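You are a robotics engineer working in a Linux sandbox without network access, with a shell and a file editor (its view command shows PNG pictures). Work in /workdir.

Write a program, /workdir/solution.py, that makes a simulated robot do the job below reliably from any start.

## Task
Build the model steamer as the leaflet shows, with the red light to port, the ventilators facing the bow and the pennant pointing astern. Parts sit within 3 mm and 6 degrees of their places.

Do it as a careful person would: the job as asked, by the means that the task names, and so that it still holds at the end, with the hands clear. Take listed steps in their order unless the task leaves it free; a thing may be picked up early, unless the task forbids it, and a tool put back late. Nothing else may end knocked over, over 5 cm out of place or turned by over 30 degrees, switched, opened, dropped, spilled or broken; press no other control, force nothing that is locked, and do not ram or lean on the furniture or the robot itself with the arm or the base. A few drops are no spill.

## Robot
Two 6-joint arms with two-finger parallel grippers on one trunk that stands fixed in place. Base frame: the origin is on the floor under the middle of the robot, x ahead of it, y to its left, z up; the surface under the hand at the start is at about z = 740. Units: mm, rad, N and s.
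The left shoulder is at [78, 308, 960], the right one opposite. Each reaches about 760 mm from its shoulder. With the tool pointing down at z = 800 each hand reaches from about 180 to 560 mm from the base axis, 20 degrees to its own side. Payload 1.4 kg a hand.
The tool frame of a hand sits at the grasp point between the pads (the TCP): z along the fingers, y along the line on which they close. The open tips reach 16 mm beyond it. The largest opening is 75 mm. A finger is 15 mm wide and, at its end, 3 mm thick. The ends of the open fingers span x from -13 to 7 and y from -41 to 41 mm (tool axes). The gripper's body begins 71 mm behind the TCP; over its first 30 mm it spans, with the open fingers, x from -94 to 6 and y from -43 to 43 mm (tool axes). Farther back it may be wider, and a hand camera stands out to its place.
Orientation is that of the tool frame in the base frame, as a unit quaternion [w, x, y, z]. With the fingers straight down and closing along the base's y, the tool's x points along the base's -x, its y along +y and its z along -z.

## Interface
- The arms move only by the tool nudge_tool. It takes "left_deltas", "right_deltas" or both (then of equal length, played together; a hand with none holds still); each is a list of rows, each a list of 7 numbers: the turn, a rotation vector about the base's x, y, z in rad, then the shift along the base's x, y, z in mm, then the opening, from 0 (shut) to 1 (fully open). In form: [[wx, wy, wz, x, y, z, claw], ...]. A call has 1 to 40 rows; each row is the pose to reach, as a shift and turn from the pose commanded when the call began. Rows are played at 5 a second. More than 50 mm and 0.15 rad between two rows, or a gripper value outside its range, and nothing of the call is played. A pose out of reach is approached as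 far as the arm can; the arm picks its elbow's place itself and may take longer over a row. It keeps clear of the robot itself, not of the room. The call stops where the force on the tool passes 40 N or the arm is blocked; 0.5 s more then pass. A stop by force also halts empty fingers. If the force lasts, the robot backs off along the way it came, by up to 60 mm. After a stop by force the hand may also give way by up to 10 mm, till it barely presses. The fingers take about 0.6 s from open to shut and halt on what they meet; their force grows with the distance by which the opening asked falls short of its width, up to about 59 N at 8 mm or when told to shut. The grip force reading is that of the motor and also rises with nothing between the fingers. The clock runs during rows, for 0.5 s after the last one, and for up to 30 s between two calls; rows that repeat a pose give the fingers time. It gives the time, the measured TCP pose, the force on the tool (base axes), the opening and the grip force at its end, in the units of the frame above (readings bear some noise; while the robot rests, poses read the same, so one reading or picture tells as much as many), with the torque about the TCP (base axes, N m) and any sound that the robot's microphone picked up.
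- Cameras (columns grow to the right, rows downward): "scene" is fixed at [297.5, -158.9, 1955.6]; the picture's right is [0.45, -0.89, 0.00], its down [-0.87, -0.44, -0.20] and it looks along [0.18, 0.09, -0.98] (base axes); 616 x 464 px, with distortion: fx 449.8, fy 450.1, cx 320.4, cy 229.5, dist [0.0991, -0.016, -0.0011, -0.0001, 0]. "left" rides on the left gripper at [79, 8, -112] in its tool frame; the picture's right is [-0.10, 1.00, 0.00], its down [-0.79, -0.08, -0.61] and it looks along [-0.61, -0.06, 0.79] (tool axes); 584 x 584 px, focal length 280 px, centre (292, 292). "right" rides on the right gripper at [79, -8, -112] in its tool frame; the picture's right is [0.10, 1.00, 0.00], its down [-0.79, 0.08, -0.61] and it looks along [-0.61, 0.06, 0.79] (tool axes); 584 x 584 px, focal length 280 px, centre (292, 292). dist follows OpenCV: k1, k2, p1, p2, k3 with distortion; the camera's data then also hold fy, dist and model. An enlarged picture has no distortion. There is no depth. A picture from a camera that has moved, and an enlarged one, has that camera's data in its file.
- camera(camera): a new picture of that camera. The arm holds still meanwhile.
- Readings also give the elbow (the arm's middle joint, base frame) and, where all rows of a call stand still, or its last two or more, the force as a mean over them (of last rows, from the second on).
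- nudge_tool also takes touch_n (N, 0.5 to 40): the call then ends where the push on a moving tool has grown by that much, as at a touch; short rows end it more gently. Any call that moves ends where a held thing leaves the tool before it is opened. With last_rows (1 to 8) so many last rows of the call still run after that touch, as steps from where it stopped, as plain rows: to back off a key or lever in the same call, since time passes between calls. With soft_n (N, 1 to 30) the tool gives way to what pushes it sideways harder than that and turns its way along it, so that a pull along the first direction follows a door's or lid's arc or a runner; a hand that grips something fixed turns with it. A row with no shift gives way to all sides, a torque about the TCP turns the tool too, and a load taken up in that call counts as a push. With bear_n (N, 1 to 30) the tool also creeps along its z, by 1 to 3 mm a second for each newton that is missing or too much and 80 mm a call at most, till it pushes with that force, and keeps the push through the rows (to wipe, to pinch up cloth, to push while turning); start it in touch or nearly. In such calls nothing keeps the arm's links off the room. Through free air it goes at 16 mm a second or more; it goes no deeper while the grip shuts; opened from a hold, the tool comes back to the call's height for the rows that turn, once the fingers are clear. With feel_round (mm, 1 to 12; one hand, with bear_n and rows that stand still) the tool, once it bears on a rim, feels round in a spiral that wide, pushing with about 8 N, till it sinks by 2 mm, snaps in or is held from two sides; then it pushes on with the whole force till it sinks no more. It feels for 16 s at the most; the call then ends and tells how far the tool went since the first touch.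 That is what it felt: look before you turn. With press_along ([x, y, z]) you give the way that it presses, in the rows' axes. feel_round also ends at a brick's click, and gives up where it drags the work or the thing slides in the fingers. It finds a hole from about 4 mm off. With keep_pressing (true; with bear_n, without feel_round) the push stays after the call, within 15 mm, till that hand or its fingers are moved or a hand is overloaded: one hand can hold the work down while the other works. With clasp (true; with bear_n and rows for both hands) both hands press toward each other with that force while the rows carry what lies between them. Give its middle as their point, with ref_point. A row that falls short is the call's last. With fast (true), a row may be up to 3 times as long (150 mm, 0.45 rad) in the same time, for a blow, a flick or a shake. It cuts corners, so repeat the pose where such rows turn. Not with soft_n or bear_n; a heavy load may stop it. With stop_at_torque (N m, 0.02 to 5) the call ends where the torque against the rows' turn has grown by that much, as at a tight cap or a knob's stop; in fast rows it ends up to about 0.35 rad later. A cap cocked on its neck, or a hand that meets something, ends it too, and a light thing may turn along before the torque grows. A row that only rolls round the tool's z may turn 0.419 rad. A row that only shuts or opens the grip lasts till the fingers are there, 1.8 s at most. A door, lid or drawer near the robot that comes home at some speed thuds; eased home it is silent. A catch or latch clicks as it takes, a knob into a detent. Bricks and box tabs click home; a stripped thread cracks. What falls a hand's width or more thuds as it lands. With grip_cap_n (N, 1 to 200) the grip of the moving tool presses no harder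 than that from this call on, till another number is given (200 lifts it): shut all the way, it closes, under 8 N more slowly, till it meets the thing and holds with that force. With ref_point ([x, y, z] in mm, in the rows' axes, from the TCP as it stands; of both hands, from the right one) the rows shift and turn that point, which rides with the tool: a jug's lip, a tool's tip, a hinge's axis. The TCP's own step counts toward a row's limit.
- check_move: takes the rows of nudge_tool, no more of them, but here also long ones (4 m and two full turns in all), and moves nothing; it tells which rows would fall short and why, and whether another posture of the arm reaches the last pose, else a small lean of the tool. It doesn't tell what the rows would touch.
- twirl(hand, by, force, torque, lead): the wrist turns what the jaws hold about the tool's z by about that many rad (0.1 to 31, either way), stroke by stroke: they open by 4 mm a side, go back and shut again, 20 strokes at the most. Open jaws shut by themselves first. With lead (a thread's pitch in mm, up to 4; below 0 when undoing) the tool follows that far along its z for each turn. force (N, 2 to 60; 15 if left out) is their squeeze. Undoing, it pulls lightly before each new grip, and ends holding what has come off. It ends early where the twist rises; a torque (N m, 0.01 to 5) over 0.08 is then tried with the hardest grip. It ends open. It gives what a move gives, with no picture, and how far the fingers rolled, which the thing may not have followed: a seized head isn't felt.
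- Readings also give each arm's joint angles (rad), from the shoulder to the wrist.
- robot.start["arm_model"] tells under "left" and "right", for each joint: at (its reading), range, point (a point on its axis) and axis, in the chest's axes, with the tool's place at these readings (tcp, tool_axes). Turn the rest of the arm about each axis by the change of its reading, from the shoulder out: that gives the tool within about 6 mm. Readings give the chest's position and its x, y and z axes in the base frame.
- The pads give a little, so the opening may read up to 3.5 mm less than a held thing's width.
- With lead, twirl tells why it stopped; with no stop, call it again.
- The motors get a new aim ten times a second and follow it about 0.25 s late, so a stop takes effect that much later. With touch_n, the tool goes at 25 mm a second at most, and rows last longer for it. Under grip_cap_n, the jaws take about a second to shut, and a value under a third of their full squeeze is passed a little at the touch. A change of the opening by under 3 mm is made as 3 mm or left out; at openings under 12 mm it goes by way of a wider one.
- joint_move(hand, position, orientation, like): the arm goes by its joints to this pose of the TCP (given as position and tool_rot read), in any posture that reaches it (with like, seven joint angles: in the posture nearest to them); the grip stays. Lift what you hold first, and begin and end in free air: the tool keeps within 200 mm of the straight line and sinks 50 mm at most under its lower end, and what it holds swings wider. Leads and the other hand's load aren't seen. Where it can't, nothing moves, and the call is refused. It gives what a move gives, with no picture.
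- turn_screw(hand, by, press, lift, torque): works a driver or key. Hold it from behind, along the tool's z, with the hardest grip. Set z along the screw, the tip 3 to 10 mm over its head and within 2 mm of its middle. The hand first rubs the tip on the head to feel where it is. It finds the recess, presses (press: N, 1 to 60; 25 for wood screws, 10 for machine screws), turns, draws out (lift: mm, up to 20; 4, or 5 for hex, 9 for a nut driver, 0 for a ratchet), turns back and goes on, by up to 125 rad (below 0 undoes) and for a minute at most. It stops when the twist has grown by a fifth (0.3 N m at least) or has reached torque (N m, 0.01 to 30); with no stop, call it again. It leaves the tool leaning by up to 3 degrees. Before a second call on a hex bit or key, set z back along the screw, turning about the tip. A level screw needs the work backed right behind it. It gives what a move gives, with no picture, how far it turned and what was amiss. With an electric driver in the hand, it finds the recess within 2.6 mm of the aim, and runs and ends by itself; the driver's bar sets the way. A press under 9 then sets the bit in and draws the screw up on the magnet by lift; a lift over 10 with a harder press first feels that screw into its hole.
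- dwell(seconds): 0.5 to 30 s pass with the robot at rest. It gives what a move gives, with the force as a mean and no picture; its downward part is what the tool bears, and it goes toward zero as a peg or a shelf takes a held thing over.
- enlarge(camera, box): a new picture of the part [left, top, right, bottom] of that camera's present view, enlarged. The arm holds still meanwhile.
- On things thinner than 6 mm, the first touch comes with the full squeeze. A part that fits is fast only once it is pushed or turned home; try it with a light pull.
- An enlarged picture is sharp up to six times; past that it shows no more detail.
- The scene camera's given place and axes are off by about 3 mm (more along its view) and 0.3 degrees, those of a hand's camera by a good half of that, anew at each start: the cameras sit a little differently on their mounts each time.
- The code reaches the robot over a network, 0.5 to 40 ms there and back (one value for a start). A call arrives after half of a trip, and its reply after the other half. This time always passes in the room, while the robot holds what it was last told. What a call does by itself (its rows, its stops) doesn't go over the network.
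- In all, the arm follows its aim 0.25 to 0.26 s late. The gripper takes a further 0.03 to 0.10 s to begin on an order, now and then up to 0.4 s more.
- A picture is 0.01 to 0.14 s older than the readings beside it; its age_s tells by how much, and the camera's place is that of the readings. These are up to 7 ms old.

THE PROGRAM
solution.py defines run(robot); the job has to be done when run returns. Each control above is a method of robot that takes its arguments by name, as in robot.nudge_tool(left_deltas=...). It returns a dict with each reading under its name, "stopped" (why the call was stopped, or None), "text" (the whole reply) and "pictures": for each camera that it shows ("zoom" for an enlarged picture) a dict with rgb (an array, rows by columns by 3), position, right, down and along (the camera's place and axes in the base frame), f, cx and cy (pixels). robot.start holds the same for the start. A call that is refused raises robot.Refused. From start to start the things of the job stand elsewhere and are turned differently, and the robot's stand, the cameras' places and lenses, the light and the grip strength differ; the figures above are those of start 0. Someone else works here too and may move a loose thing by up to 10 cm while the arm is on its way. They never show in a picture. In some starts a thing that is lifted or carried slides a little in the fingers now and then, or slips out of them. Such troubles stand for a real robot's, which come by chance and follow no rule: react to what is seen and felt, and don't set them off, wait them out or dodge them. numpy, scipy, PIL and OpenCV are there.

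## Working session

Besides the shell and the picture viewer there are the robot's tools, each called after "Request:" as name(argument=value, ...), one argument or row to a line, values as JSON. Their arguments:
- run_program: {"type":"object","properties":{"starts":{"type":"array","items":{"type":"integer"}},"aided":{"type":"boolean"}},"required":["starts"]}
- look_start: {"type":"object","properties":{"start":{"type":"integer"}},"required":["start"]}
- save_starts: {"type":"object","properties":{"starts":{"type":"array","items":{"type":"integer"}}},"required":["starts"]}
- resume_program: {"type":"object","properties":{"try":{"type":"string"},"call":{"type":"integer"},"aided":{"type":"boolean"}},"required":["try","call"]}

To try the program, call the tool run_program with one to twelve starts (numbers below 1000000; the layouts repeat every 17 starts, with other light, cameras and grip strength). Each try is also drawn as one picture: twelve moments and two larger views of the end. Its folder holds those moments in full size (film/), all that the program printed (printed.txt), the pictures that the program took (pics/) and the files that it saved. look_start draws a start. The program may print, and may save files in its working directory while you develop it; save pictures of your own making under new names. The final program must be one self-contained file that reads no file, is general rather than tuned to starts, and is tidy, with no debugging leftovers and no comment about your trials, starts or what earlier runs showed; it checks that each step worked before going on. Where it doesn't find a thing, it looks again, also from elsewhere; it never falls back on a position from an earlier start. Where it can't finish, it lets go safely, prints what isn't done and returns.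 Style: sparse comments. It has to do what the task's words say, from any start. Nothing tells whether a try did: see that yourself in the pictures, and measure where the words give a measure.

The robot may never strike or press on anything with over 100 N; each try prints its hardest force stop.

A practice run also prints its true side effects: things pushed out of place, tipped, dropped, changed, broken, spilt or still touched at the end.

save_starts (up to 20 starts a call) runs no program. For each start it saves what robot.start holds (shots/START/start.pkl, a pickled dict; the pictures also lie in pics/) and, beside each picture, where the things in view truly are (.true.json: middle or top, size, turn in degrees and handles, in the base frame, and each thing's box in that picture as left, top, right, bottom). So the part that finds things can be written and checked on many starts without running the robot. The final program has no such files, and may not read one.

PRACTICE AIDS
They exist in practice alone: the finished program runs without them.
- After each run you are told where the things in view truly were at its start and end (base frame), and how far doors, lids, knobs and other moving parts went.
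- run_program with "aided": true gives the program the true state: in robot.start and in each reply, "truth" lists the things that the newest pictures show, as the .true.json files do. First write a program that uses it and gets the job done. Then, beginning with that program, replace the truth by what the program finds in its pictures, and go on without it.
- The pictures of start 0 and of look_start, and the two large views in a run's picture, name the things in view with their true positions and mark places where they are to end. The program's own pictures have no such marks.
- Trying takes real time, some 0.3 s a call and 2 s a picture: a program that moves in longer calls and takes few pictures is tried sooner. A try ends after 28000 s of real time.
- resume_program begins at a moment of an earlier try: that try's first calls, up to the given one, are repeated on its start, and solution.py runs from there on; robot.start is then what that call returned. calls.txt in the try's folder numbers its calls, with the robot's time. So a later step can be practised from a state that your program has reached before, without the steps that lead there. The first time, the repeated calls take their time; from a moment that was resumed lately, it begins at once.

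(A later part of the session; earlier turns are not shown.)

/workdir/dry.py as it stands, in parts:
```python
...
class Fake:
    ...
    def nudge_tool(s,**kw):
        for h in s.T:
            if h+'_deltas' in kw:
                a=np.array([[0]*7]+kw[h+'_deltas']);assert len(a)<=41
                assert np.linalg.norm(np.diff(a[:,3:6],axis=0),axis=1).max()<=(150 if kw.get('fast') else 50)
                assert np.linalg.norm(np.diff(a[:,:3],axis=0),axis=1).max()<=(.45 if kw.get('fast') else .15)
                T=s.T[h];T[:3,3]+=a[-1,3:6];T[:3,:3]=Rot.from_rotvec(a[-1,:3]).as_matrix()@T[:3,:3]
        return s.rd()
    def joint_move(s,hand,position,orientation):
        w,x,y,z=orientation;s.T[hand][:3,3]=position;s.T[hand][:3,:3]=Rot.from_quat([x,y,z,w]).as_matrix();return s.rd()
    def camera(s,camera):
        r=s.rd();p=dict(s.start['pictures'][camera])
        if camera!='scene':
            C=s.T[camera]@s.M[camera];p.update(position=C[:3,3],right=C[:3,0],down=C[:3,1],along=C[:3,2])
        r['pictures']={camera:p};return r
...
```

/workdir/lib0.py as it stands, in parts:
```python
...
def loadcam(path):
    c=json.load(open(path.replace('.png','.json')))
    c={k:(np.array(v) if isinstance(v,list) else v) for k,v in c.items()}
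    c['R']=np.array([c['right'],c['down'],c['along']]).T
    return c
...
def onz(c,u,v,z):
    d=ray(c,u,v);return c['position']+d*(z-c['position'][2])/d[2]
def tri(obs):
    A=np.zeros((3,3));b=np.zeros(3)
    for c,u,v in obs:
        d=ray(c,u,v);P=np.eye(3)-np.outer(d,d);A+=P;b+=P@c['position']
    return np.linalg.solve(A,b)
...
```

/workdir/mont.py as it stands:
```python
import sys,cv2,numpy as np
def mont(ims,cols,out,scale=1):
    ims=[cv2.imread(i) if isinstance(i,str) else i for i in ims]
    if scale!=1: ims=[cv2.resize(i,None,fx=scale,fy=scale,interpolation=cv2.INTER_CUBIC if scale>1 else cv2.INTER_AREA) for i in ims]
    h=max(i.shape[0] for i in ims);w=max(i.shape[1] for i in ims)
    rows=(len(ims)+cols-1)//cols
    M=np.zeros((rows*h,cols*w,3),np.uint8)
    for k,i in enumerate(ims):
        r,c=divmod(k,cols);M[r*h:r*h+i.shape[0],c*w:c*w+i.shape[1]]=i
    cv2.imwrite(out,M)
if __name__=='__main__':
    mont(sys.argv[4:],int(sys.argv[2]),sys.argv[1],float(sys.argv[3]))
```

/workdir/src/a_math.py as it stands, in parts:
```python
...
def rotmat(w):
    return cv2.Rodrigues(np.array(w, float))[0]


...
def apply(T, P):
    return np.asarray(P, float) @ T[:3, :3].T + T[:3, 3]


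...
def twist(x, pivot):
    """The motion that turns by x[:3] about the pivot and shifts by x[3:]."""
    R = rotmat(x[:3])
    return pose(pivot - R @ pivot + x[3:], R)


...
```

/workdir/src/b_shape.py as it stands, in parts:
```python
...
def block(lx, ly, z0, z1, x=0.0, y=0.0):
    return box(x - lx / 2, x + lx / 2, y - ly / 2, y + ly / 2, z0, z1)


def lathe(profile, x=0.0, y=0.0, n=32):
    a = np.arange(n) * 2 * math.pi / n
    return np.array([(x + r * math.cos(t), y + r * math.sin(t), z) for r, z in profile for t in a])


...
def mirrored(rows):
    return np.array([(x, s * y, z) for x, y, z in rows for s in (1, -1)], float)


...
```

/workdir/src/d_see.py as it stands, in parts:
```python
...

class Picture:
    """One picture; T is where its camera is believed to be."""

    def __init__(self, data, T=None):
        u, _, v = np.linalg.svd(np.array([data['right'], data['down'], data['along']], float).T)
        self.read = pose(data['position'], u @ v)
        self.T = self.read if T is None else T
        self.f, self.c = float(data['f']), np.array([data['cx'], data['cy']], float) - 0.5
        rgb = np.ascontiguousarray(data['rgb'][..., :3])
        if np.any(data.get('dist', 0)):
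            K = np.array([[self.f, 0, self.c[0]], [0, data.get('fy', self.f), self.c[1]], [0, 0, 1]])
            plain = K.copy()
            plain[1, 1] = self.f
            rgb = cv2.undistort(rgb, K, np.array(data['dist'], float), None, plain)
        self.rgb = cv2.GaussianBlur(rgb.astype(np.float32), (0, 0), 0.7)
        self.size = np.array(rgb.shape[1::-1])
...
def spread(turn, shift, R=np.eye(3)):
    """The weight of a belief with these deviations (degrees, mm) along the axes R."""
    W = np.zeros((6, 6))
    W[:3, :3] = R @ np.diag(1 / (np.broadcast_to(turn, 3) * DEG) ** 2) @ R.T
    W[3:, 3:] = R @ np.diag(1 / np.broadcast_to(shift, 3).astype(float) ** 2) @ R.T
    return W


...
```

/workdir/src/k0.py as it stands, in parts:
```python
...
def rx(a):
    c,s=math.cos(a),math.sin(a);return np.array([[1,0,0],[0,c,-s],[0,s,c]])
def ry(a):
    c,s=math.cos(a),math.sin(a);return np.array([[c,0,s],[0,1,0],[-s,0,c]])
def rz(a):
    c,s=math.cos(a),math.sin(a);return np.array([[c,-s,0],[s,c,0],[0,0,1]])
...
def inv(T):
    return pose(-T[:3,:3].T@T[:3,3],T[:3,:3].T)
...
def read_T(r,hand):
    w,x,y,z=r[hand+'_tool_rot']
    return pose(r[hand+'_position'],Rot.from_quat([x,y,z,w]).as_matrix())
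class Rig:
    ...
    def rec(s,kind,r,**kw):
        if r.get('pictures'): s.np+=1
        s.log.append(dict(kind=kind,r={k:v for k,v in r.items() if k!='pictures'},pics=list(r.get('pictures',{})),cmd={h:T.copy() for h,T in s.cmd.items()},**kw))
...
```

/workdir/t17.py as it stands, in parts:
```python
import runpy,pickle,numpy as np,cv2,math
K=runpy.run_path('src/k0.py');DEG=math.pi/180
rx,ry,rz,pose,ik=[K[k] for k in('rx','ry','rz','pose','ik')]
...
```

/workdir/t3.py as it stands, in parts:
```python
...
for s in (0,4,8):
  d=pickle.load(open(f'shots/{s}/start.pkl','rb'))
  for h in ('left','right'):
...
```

View /workdir/v/a.png

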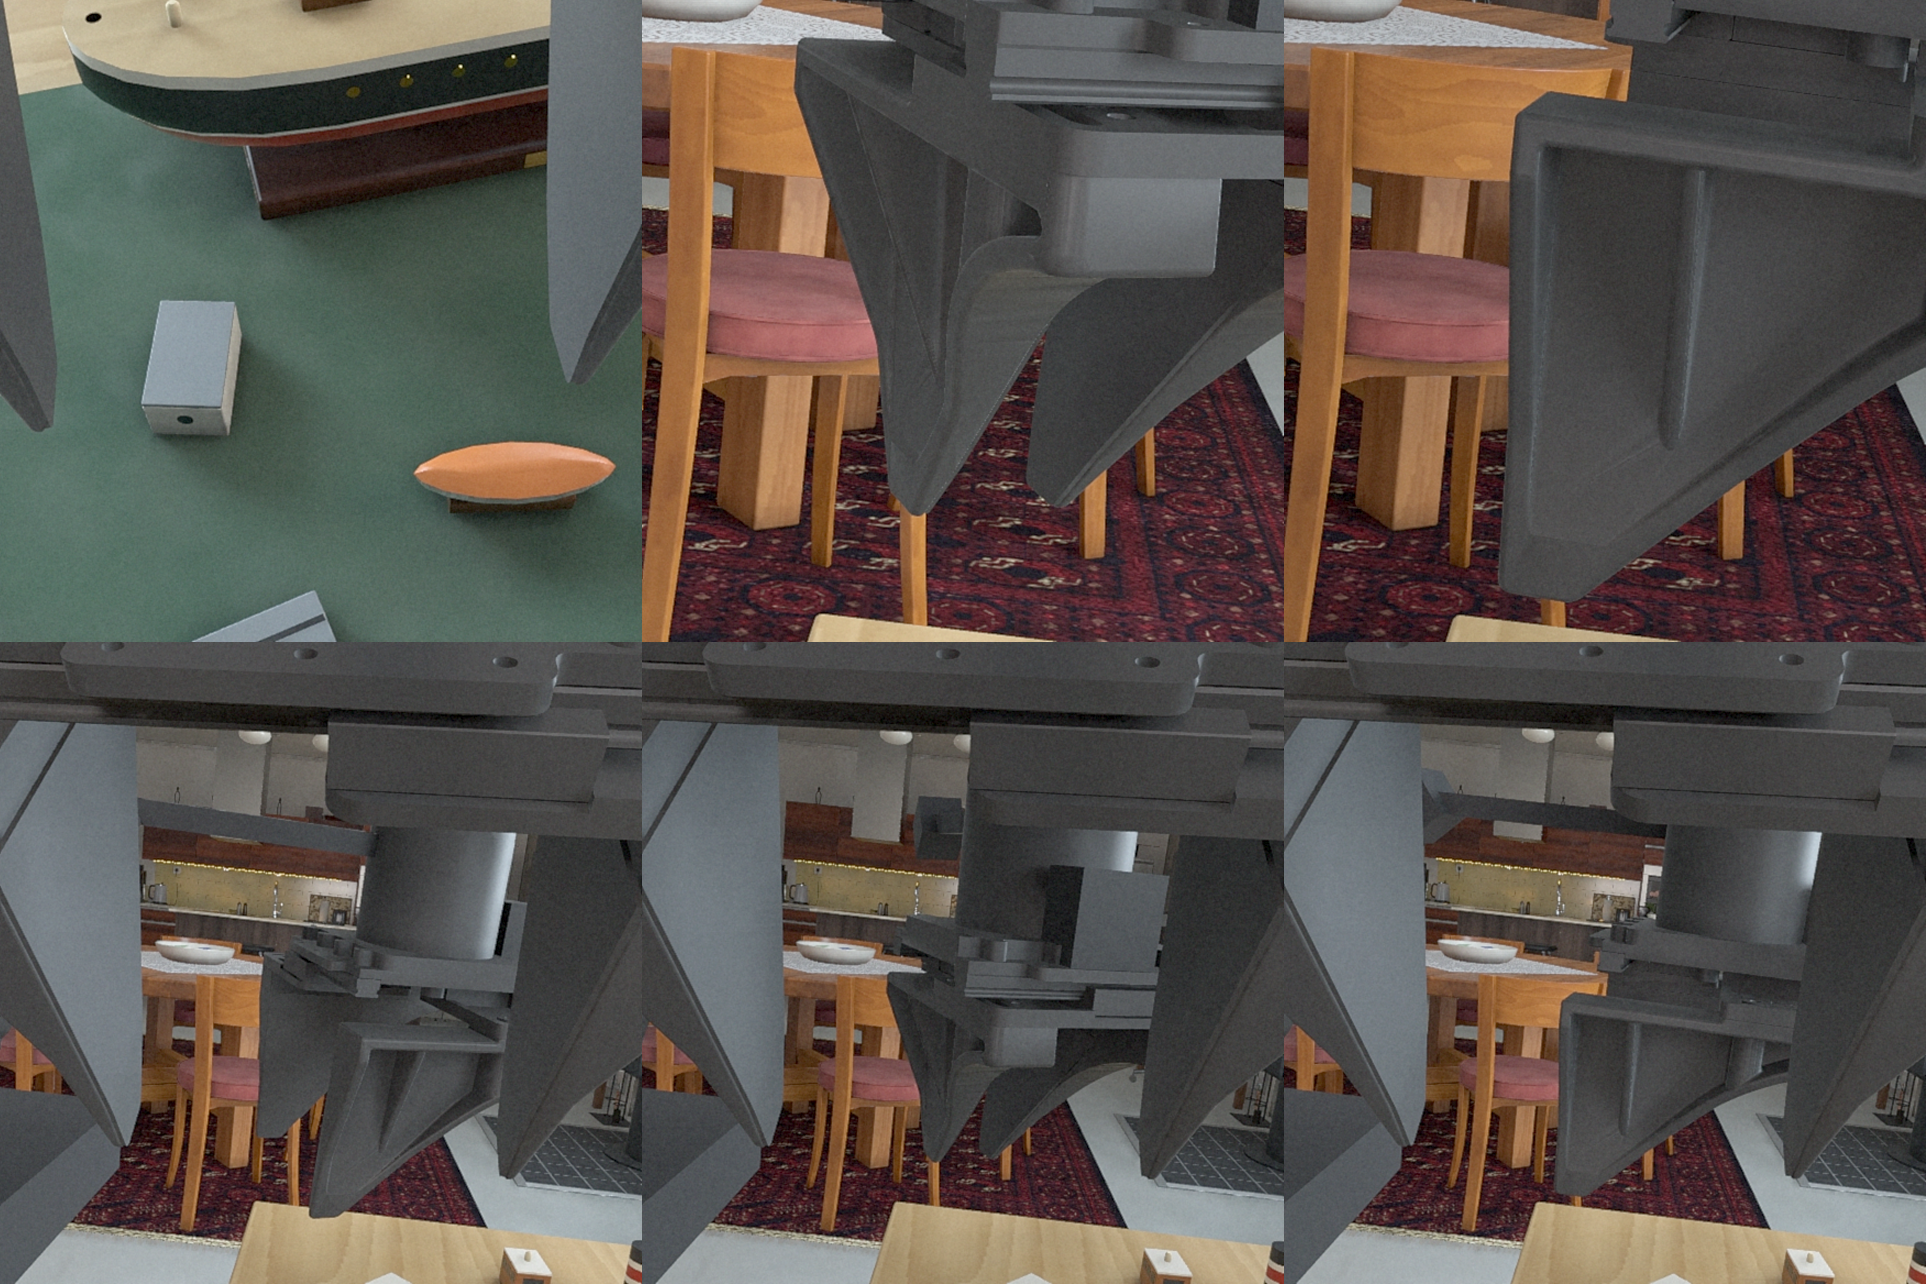

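```bash
cd /workdir; python3 - <<'E'
import json,glob,pickle,numpy as np
np.set_printoptions(suppress=True,precision=2,linewidth=170)
print(open('runs/006_start0/pics/018_zoom.json').read().replace('\n','').replace(' ',''))
import runpy
K=runpy.run_path('src/k0.py')
for s in range(0,17,2):
    st=pickle.load(open(f'shots/{s}/start.pkl','rb'))
    o=[]
    for h in('left','right'):
        p=st['pictures'][h];M=np.linalg.inv(K['read_T'](st,h))@K['camT'](p);o+=[M[:3,3].round(0),M[:3,2],round(p['f']),p['rgb'].shape[:2],'dist' in p,np.round(st[h+'_position'])]
    print(s,*o,st['pictures']['scene']['rgb'].shape)
E
python3 mont.py v/a.png 4 .8 shots/{1,2,4,5,6,8,9,10,12,13,15,16}/pics/000_scene.png
```

```text
{"position":[356.3,-216.3,1047.5],"right":[-0.996,-0.0622,-0.0634],"down":[-0.0756,0.2161,0.9735],"along":[-0.0468,0.9744,-0.22],"f":670.7,"cx":294.4,"cy":205.8,"age_s":0.053}
0 [  79.    8. -113.] [-0.61 -0.06  0.79] 280 (584, 584) False [ 290.  415. 1010.] [  79.   -8. -112.] [-0.61  0.06  0.79] 280 (584, 584) False [ 285. -167. 1013.] (464, 616, 3)
2 [  79.    7. -113.] [-0.61 -0.06  0.79] 280 (584, 584) False [ 256.   99. 1012.] [  78.   -7. -112.] [-0.61  0.06  0.79] 280 (584, 584) False [ 292. -159. 1013.] (464, 616, 3)
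4 [  79.    7. -112.] [-0.61 -0.06  0.79] 280 (584, 584) False [ 302.  138. 1012.] [  79.   -9. -112.] [-0.61  0.06  0.79] 280 (584, 584) False [ 258. -466. 1010.] (464, 616, 3)
6 [  79.    8. -113.] [-0.61 -0.06  0.79] 280 (584, 584) False [ 292.  412. 1009.] [  80.   -9. -112.] [-0.61  0.06  0.79] 280 (584, 584) False [ 294. -262. 1012.] (464, 616, 3)
8 [  79.    8. -113.] [-0.61 -0.06  0.79] 280 (584, 584) False [ 263.  460. 1009.] [  78.   -7. -112.] [-0.61  0.06  0.79] 280 (584, 584) False [ 260. -464. 1010.] (464, 616, 3)
10 [  79.    8. -113.] [-0.61 -0.06  0.79] 280 (584, 584) False [ 305.  134. 1013.] [  80.   -7. -112.] [-0.61  0.06  0.79] 280 (584, 584) False [ 302. -146. 1012.] (464, 616, 3)
12 [  80.    8. -113.] [-0.61 -0.06  0.79] 280 (584, 584) False [ 269.  455. 1010.] [  80.   -9. -112.] [-0.61  0.06  0.79] 280 (584, 584) False [ 305. -141. 1013.] (464, 616, 3)
14 [  79.    8. -113.] [-0.61 -0.06  0.79] 280 (584, 584) False [ 285.  432. 1010.] [  78.   -8. -112.] [-0.61  0.06  0.79] 280 (584, 584) False [ 240. -489. 1010.] (464, 616, 3)
16 [  79.    8. -113.] [-0.61 -0.06  0.79] 280 (584, 584) False [ 303.  392. 1011.] [  80.   -9. -112.] [-0.61  0.06  0.79] 280 (584, 584) False [ 320. -232. 1012.] (464, 616, 3)
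```

View /workdir/v/a.png

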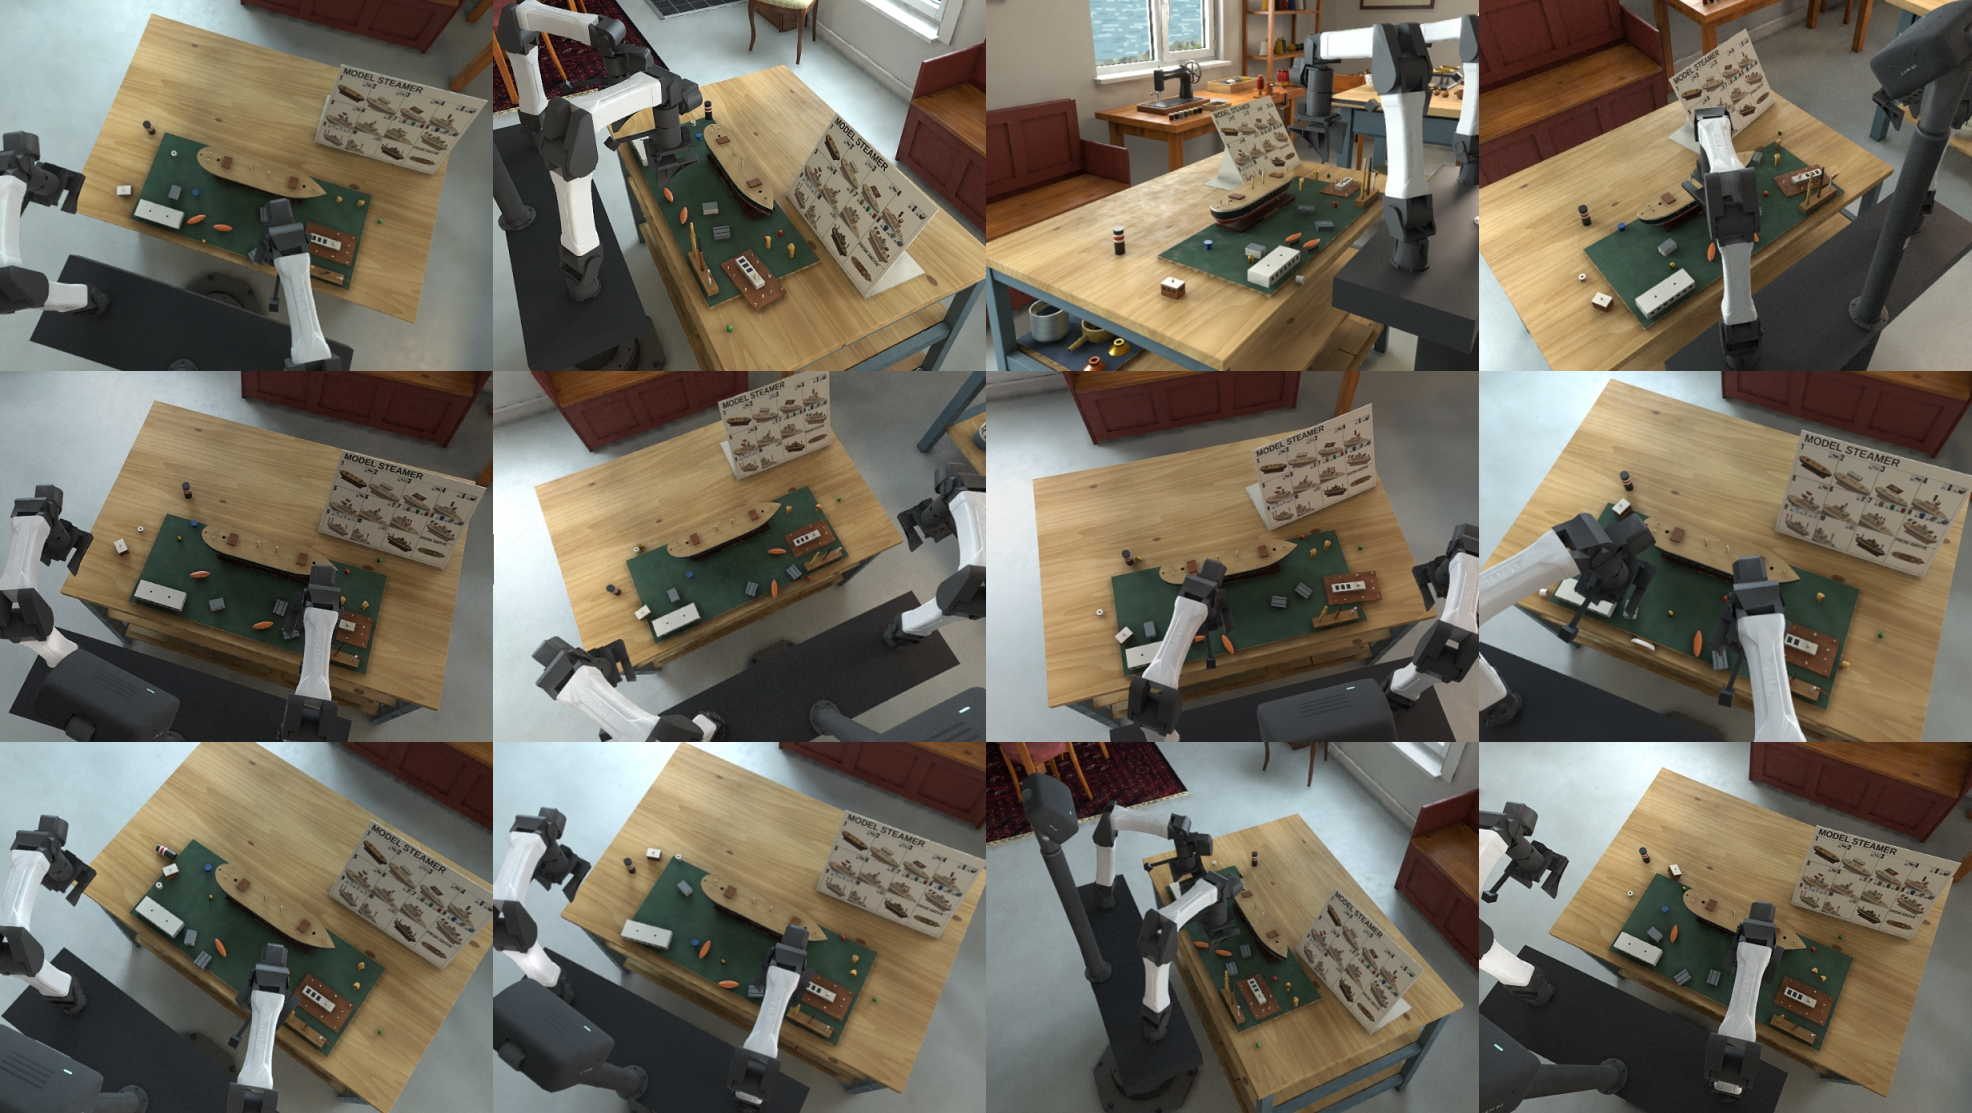

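```bash
cd /workdir; cat > t18.py <<'E'
from lib0 import *
np.set_printoptions(suppress=True,precision=0)
c={s:loadcam(f'shots/{s}/pics/000_scene.png') for s in range(17)}
room=lambda P,o:np.array([-(P[1]-o[1]),P[0]-o[0],P[2]-750])
o=(580,-30)
for a,b in(((427,81),(432,146)),((608,125),(572,259)),((394,176),(369,234)),((555,222),(467,371))): print(room(tri([(c[1],*a),(c[2],*b)]),o))
for uv in((192,17),(520,403)): print('table',room(onz(c[1],*uv,740),o))
print('table',room(onz(c[2],365,81,740),o),room(onz(c[2],538,342,740),o))
for s,o,uvs in((0,(580,-80),((408,165),(545,254),(505,423),(232,0))),(8,(630,20),(((736-493)/.8,(478-371)/.8),((828-493)/.8,(440-371)/.8),((535-493)/.8,(486-371)/.8),((901-493)/.8,(542-371)/.8))),(16,(530,-130),(((1704-1479)/.8,(890-742)/.8),((1853-1479)/.8,(940-742)/.8),((1662-1479)/.8,(767-742)/.8),((1522-1479)/.8,(947-742)/.8)))):
    print(s,[room(onz(c[s],*uv,740),o) for uv in uvs])
E
python3 t18.py
```

```text
[125. 286. 265.]
[532. 310. 256.]
[128. 133.  50.]
[551. 121.  55.]
table [-596.  489.  -10.]
table [ 596. -298.  -10.]
table [-596.  499.  -10.] [528. 289. -10.]
0 [array([103., 220., -10.]), array([531., 152., -10.]), array([ 591., -288.,  -10.]), array([-586.,  449.,  -10.])]
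8 [array([131., 221., -10.]), array([556., 222., -10.]), array([-599.,  506.,  -10.]), array([ 581., -295.,  -10.])]
16 [array([-194.,   69.,  -10.]), array([353., 119., -10.]), array([-597.,  486.,  -10.]), array([-639., -380.,  -10.])]
```

```bash
cd /workdir
cat > src/c_kit.py <<'E'

# ---------------------------------------------------------------- the kit
# Ship axes: x to the bow, y to port, z up from the mat. A part's origin is the middle of its foot.

MAT_TOP, MAT_THICK, MAIN_DECK = 750.0, 10.0, 84.6
MAT = (-378.9, 378.9, -264.0, 63.6)
TABLE = (-598.0, 598.0, -298.0, 498.0)
SHEER = [(-220, 0.01), (-218, 10.7), (-212, 20.7), (-200, 31.5), (-185, 39.6), (-160, 47.2), (-130, 50.1), (60, 50.1),
         (100, 48.0), (130, 42.6), (160, 33.1), (185, 21.8), (205, 10.2), (220.2, 0.01)]
RACK_HOLES = {'foremast': (230, -240, 0), 'mainmast': (280, -240, 0), 'flagstaff': (330, -240, 0)}


def peg(x, y, z, r, h, bevel=1.2):
    return lathe([(r, z), (r, z + h - bevel), (r - bevel, z + h)], x, y, 20), 'wood'


def hole(r, z, x=0.0, y=0.0):
    return rod(r, z - 0.1, z + 0.1, x, y, 24), 'dark'


def slipway():
    """What stands fast: the hull on its stand, the mat and the rack."""
    z = MAIN_DECK
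    return [(mirrored([(x, y, h) for x, y in SHEER for h in (z, z - 6.4)]), 'wood'),
            hole(2.95, z, -208), hole(4.9, z, -148), hole(4.9, z, 145),
            (block(27, 38, z, z + 6.6, -118), 'brown'), (block(27, 38, z, z + 6.6, 108), 'brown'),
            peg(-35, 0, z, 2.6, 39.5), peg(25, 0, z, 2.6, 39.5), peg(178, 0, z, 2.8, 10.3),
            peg(-178, 12, z, 2.3, 8.3), peg(-178, -12, z, 2.3, 8.3),
            (block(317, 87.6, 0, 11.3), 'dark'), (box(*MAT, -1, 0), 'mat'), (box(210, 350, -255, -225, 0, 20), 'wood')]


def belly():
    rows = [(x * k, y * k * k, z) for x, y in SHEER for k, z in ((0.995, 76), (0.98, 52))]
    return [(mirrored(rows + [(-170, 10, 22), (185, 2, 22), (-120, 30, 24), (100, 30, 24)]), 'dark')]


def easel():
    return [(np.array([(x, y, z) for x in (105, 560) for y, z in ((100, -10), (285, 270), (330, -10))], float), 'white')]


def saloon():
    windows = [(block(9.7, 0.4, 12.2, 20.8, 20 * k, y), 'dark') for k in range(-3, 4) for y in (28, -28)]
    return [(block(150, 56, 0, 28), 'white'), hole(3.05, 28, 30), hole(3.05, 28, -30), *windows]


def boat_deck():
    pegs = ((-61, 38, 2.1, 7), (-33, 38, 2.1, 7), (22, 38, 3.1, 10), (72, 41, 2.6, 8), (63, 12, 2.6, 10))
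    return [(block(170, 98, 0, 4.7), 'brown'), (box(-66, 36, -13, 13, 4.7, 19.7), 'white'), peg(14, 0, 19.7, 5, 16, 1.5),
            *[(block(11.7, 15.8, 19.6, 19.9, x), 'dark') for x in (-52, -34, -16)],
            *[peg(x, s * y, 4.7, r, h) for x, y, r, h in pegs for s in (1, -1)]]


def wheelhouse():
    return [(block(29.8, 43.8, 0, 28), 'teak'), (block(29.8, 43.8, 28, 30), 'white'), peg(0, 0, 30, 2.9, 8),
            *[(block(0.4, 10, 14.7, 24, x, y), 'dark') for x in (14.9, -14.9) for y in (-13, 0, 13)],
            *[(block(18.2, 0.4, 14.7, 24, 0, y), 'dark') for y in (21.9, -21.9)]]


def cabin():
    ports = [(rod(2.8, y - 0.2, y + 0.2, 0, 11.6, 20)[:, [0, 2, 1]], 'dark') for y in (21.9, -21.9)]
    return [(block(27.9, 43.8, 0, 20.1), 'white'), (block(27.9, 43.8, 20.1, 22), 'grey'), *ports]


def hatch():
    return [(block(34, 45.9, 0, 15.7), 'grey'), *[(block(2.1, 45, 15.6, 16, x), 'dark') for x in (8, -8)]]


def funnel():
    bands = (0, 35.7, 41, 50.7, 56, 67.9)
    return [(rod(12.9, a, b), c) for a, b, c in zip(bands, bands[1:], ('dark', 'white', 'red', 'white', 'dark'))]


def binnacle():
    return [(lathe([(7.45, 0), (7.45, 12.8), (7.0, 15.6), (6.0, 17.9), (4.1, 19.8), (0.5, 20)]), 'brass')]


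def capstan():
    return [(lathe([(9, 0), (9, 3.3), (6, 9)]), 'blue'), (rod(6.5, 3, 14), 'blue'), (rod(11, 14, 18.9), 'blue')]


def side_light(colour):
    return [(rod(6.45, 0, 3), 'brass'), (lathe([(6.45, 3), (6.45, 14.9), (3.05, 19)]), colour)]


def barrel():
    return [(rod(9, 0, 16), 'white'), (rod(3.6, -0.1, 16.1), 'dark')]


def ventilator():
    ahead = pose((0, 0, 35), ry(math.pi / 2))
    cowl = lathe([(3, -7.1), (7.4, -2.2), (8.95, 8)])
    return [(rod(6.3, 0, 31.2), 'yellow'), (apply(ahead, cowl), 'yellow'), (apply(ahead, rod(8.85, 7.9, 8.2)), 'red')]


def lifeboat():
    def ring(z, beam, length):
        lines = ((0, 10.1), (10, 9.45), (19, 7.8), (26, 5.4), (30.5, 3), (33, 0.3))
        return [(s * x * length / 33, y * beam, z) for x, y in lines for s in (1, -1)]
    ridge = [(s * x, 0.4, z) for x, z in ((10, 22.6), (30.5, 21)) for s in (1, -1)]
    return [(block(41.7, 12.8, 0, 9.9), 'teak'), (mirrored(ring(18.8, 1, 33) + ridge), 'orange'),
            (mirrored(ring(18.8, 1, 33) + ring(12.7, 0.92, 31.3) + ring(7.8, 0.57, 26.5)), 'white')]


def foremast():
    return [(lathe([(3.4, 0), (4.9, 1.5), (5.1, 105)]), 'yellow'), (rod(7.05, 105, 108), 'yellow'),
            (lathe([(3.6, 108), (3.6, 151.5), (2.1, 153)]), 'yellow')]


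def mainmast():
    return [(lathe([(3.3, 0), (4.8, 1.5), (4.8, 99.7)]), 'teak'), (lathe([(4.8, 99.7), (2.9, 145)]), 'dark')]


def flagstaff():
    return [(lathe([(2.1, 0), (3.1, 1), (3.1, 80)]), 'white'),
            (mirrored([(3.1, 0.7, 58.4), (3.1, 0.7, 78), (36, 0.7, 68)]), 'red')]
E
cat > src/e_arm.py <<'E'

# ---------------------------------------------------------------- the arms

LOWEST = np.array([-140, -80, 27, -86, -86, -116]) * DEG
HIGHEST = np.array([140, 112, 170, 86, 86, 116]) * DEG
FRICTION = np.array([0.28, 0.8, 0.72, 0.55, 0.55, 0.38]) * DEG
STIFFNESS = np.array([80, 80, 80, 10, 10, 10]) * 1000.0
WRIST_TO_TCP = np.array([44.0, 0.0, 166.35])
FOREARM, CRANK = math.hypot(60, 245), math.atan2(60, 245)
OPEN = 75.0


def chain(q):
    """The tool's pose, and a point and the axis of each joint, seen from the arm's foot."""
    A = rz(q[0])
    shoulder = 20 * A[:, 0]
    elbow = shoulder + A @ ry(q[1]) @ (0, 0, 264)
    wrist = elbow + A @ ry(q[1] + q[2]) @ (-60, 0, 245)
    link = A @ ry(q[1] + q[2] + q[3])
    knuckle = wrist + 74 * link[:, 2]
    R = link @ rx(q[4]) @ rz(q[5])
    return (pose(knuckle + R @ WRIST_TO_TCP, R), np.array([np.zeros(3), shoulder, elbow, wrist, knuckle, knuckle]),
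            np.array([UP, A[:, 1], A[:, 1], A[:, 1], link[:, 0], R[:, 2]]))


def unchain(T):
    """Joint angles for an array of tool poses; nan where the arm is too short."""
    R = T[..., :3, :3]
    w = T[..., :3, 3] - R @ WRIST_TO_TCP
    swing = np.arctan2(w[..., 1], w[..., 0])
    c, s = np.cos(swing)[..., None], np.sin(swing)[..., None]
    out, across = c * R[..., 0, :] + s * R[..., 1, :], c * R[..., 1, :] - s * R[..., 0, :]
    pitch = np.arctan2(out[..., 2], R[..., 2, 2]) % (2 * math.pi)
    x, z = np.hypot(w[..., 0], w[..., 1]) - 20 - 74 * np.sin(pitch), w[..., 2] - 74 * np.cos(pitch)
    with np.errstate(invalid='ignore'):
        bend = np.arccos((x * x + z * z - 264 ** 2 - FOREARM ** 2) / (2 * 264 * FOREARM))
    lift = np.arctan2(x, z) - np.arctan2(FOREARM * np.sin(bend), 264 + FOREARM * np.cos(bend))
    return np.stack([swing, lift, bend + CRANK, pitch - lift - bend - CRANK,
                     -np.arcsin(np.clip(across[..., 2], -1, 1)), np.arctan2(across[..., 0], across[..., 1])], -1)


def leeway(q):
    """Degrees to the nearest joint limit."""
    return np.nan_to_num(np.minimum(q - LOWEST, HIGHEST - q).min(-1) / DEG, nan=-99.0)


def weight_torques(q):
    upper, fore, hand = np.sin(q[..., 1]), np.sin(q[..., 1] + q[..., 2] - CRANK), np.sin(q[..., 1:4].sum(-1))
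    return np.stack([8.2 * upper + 4.7 * fore + 1.5 * hand, 4.7 * fore + 1.5 * hand, 1.5 * hand], -1)


def tool(p, yaw=0.0, tilt=0.0):
    return pose(p, rz(yaw) @ ry(math.pi - tilt))


class Arm:
    """One arm. It learns from its pictures how far the real hand is from where the motors say."""

    FOOT, JOINTS, SAG, MOUNT, PLAY, SLACK = (slice(a, b) for a, b in ((0, 6), (6, 12), (12, 15), (15, 21), (21, 27), (27, 30)))
    DOUBT = np.r_[[0.6 * DEG] * 3, 10, 10, 8, np.array([1, 1, 1.2, 3.5, 3, 3.5]) * DEG, np.array([0.03, 0.07, 0.25]) * DEG,
                  [0.2 * DEG] * 3, [1.7] * 3, np.array([0.2, 0.06, 0.06, 0.1, 0.13, 0.1]) * DEG, [0.35] * 3]

    def __init__(self, robot, hand):
        self.robot, self.hand, self.side = robot, hand, 1.0 if hand == 'left' else -1.0
        self.foot = pose((60, 300 * self.side, 960))
        self.error, self.cov = np.zeros(30), np.diag(self.DOUBT ** 2)
        self.error[self.SAG] = np.array([0.05, 0.1, 0.65]) * DEG
        self.q = None
        self.read(robot.start)
        self.mount = inv(self.foot @ chain(self.q)[0]) @ camera_pose(robot.start['pictures'][hand])
        self.aim, self.claw, self.zeal = self.q.copy(), 1.0, np.ones(6)
        self.held, self.grip = None, None

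    def read(self, reply):
        j, s = reply[self.hand + '_joint angles'], -self.side
        q = np.array([s * j[0], j[1], j[3], j[4], s * (j[5] - math.pi / 2), s * j[6]])
        w, *xyz = reply[self.hand + '_tool_rot']
        told = pose(reply[self.hand + '_position'], Rotation.from_quat([*xyz, w]).as_matrix())
        self.width = float(reply[self.hand + '_grip_width'])
        self.refine(q, told, 0.1)

    def refine(self, q, told, turn):
        """Takes the joint angles near q that agree best with a reported tool pose."""
        T, points, axes = chain(q)
        J = np.c_[axes, np.cross(axes, T[:3, 3] - points)].T
        W = spread(turn, 0.08)
        q = q + np.linalg.solve(J.T @ W @ J + np.eye(6) / (0.07 * DEG) ** 2, J.T @ W @ gap(self.foot @ T, told))
        if self.q is not None:
            moved = np.abs(q - self.q)
            keep = np.ones(30)
            keep[self.PLAY] = np.exp(-moved / (1.0 * DEG) - moved.max() / (30 * DEG))
            keep[self.SLACK] = math.exp(-moved.max() / (10 * DEG))
            self.error *= keep
            self.cov = self.cov * np.outer(keep, keep) + np.diag(self.DOUBT ** 2 * (1 - keep ** 2))
        self.q = q

    def bent(self, q):
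        out = self.error[self.JOINTS] + self.error[self.PLAY] + 0 * q
        out[..., 1:4] += weight_torques(q) * self.error[self.SAG]
        return out

    def base(self):
        e = self.error
        return pose(self.foot[:3, 3] + e[3:6] + e[self.SLACK], rotmat(e[:3]))

    def pose(self, q=None):
        q = self.q if q is None else q
        return self.base() @ chain(q + self.bent(q))[0]

    def eye(self):
        e = self.error[self.MOUNT]
        return twist(e, self.mount[:3, 3]) @ self.mount

    def solve(self, T):
        q = unchain(inv(self.base()) @ T)
        return q - self.bent(q - self.error[self.JOINTS])

    def jacobian(self, point, q=None):
        q = self.q if q is None else q
        base = self.base()
        _, points, axes = chain(q + self.bent(q))
        axes = axes @ base[:3, :3].T
        return np.c_[axes, np.cross(axes, point - apply(base, points))].T

    def sensitivity(self, point, with_arm=True):
        """How each unknown error turns the camera about a point and shifts it there."""
        T, J = self.pose(), self.jacobian(point)
        R, lens = T[:3, :3], apply(T, self.mount[:3, 3])
        H = np.zeros((6, 30))
        H[:3, 15:18], H[3:, 15:18], H[3:, 18:21] = R, np.cross(R.T, point - lens).T, R
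        if with_arm:
            H[:3, :3], H[3:, :3] = np.eye(3), np.cross(np.eye(3), point - self.foot[:3, 3]).T
            H[3:, 3:6] = H[3:, self.SLACK] = np.eye(3)
            H[:, self.JOINTS] = H[:, self.PLAY] = J
            H[:, self.SAG] = J[:, 1:4] * weight_torques(self.q)
        return H

    def learn(self, H, x, info):
        """Takes in that the camera was found moved by x, from evidence of that weight."""
        S = H @ self.cov @ H.T
        gain = self.cov @ H.T
        self.error += gain @ np.linalg.solve(S, x)
        self.cov -= gain @ np.linalg.solve(info @ S + np.eye(6), info) @ gain.T
        self.cov = (self.cov + self.cov.T) / 2

    def play(self, path, opening=None, **options):
        """Commands a row of joint angles after another; tells whether all of them were played."""
        if opening is not None:
            self.claw = min(1.0, max(0.0, opening / OPEN))
        for first in range(0, len(path), 40):
            some, origin = path[first:first + 40], chain(self.aim)[0]
            rows = [[*gap(origin, chain(q)[0]).tolist(), self.claw] for q in some]
            reply = self.robot.nudge_tool(**{self.hand + '_deltas': rows}, **options)
            self.read(reply)
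            self.aim = np.array(some[-1])
            if reply['stopped']:
                self.aim, self.in_step = self.q.copy(), False
                return False
        return True

    def jump(self, q):
        """Goes to joint angles by an absolute order, which also tells what the arm is aiming at."""
        T = self.foot @ chain(q)[0]
        x, y, z, w = Rotation.from_matrix(T[:3, :3]).as_quat().tolist()
        self.read(self.robot.joint_move(hand=self.hand, position=T[:3, 3].tolist(), orientation=[w, x, y, z]))
        self.aim, self.in_step = np.array(q), True

    def rows(self, via, step):
        """Splits a path in joint space into rows of about step mm."""
        path, last = [], via[0]
        for q in via[1:]:
            move = gap(chain(last)[0], chain(q)[0])
            n = int(max(norm(move[3:]) / step, norm(move[:3]) / (0.003 * step), np.abs(q - last).max() / (0.003 * step))) + 1
            path += [last + (q - last) * (i + 1) / n for i in range(n)]
            last = q
        return path

    def follow(self, via, step=35.0, opening=None):
        """Moves through joint angles, leaning into each joint's friction on the way."""
        path = np.array([self.q, *self.rows([self.q, *via], step)])
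        lean = FRICTION * np.clip(np.diff(path, axis=0) / (0.04 * DEG), -1, 1)
        ahead = list(path[1:] + lean)
        rows = self.rows([self.aim, self.q + lean[0], *ahead, ahead[-1], path[-1]], 47.0)
        return self.play(rows, opening)

    def glide(self, T, step=8.0):
        """Moves the tool along a straight line."""
        start = self.pose()
        move = gap(start, T)
        n = int(norm(move[3:]) / 10) + 1
        via = self.solve(np.array([twist(move * (i + 1) / n, start[:3, 3]) @ start for i in range(n)]))
        if np.isnan(via).any():
            return False
        return self.follow(list(np.clip(via, LOWEST, HIGHEST)), step)

    def tap(self, wanted):
        """Moves sticking joints a little by a short pulse, and learns how hard each needs to be tapped."""
        before = self.q.copy()
        pulse = np.sign(wanted) * (1.25 * FRICTION + np.abs(wanted) * (4.0, 2.0, 2.6, 2.3, 2.5, 2.5)) * self.zeal
        rest = before + wanted
        done = self.play(self.rows([self.aim, before, before + np.clip(pulse, -3 * DEG, 3 * DEG), rest, rest], 47.0))
        for j in np.flatnonzero(wanted):
            share = (self.q[j] - before[j]) / wanted[j]
            self.zeal[j] = np.clip(self.zeal[j] * (1 + 0.18 * np.clip(1 - share, -1, 1)), 0.7, 2.0)
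        return done

    def trim(self, offset, T, weight, tries=8):
        """Brings the frame at offset from the tool to the pose T, until the weighted error is below one."""
        for _ in range(tries):
            now = self.pose() @ offset
            miss, J = weight @ gap(now, T), weight @ self.jacobian(now[:3, 3])
            if norm(miss) < 1:
                return True
            options = []
            for count in (1, 2, 3, 4, 6):
                for joints in map(list, itertools.combinations(range(6), count)):
                    A = J[:, joints]
                    dq = np.linalg.solve(A.T @ A + np.diag(0.02 * (A * A).sum(0) + 10), A.T @ miss)
                    scatter = norm(A, axis=0) * np.hypot(0.13 * FRICTION[joints] + 0.04 * DEG, 0.25 * dq)
                    blocked = (self.q[joints] + dq < LOWEST[joints]) | (self.q[joints] + dq > HIGHEST[joints])
                    options.append((norm(miss - A @ dq) ** 2 + norm(scatter) ** 2 + 1e3 * blocked.any(), joints, dq))
            _, joints, dq = min(options, key=lambda option: option[0])
            wanted = np.zeros(6)
            wanted[joints] = dq
            if not (self.follow([self.q + wanted], 8.0) if np.abs(dq).max() > 0.8 * DEG else self.tap(wanted)):
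                return False
        return norm(weight @ gap(self.pose() @ offset, T)) < 1

    def picture(self, data):
        pic = Picture(data)
        self.refine(self.q, camera_pose(data) @ inv(self.mount), 0.02)
        pic.T = self.pose() @ self.eye()
        return pic

    def shoot(self):
        return self.picture(self.robot.camera(camera=self.hand)['pictures'][self.hand])

    def enlarge(self, centre, half):
        size = self.robot.start['pictures'][self.hand]['rgb'].shape[0]
        half = min(max(half, size / 12), size / 2)
        centre = np.clip(centre, half, size - half)
        box = [int(round(v)) for v in (*(centre - half), *(centre + half))]
        return self.picture(self.robot.enlarge(camera=self.hand, box=box)['pictures']['zoom'])
E
python3 - <<'E'
s=open('/workdir/src/d_see.py').read()
s=s.replace('''class Picture:
    """One picture; T is where its camera is believed to be."""

    def __init__(self, data, T=None):
        u, _, v = np.linalg.svd(np.array([data['right'], data['down'], data['along']], float).T)
        self.read = pose(data['position'], u @ v)
        self.T = self.read if T is None else T
''','''def camera_pose(data):
    u, _, v = np.linalg.svd(np.array([data['right'], data['down'], data['along']], float).T)
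    return pose(data['position'], u @ v)


class Picture:
    """One picture; T is where its camera is believed to be."""

    def __init__(self, data):
        self.T = self.read = camera_pose(data)
''')
open('/workdir/src/d_see.py','w').write(s)
E
```

```text
(no output)
```

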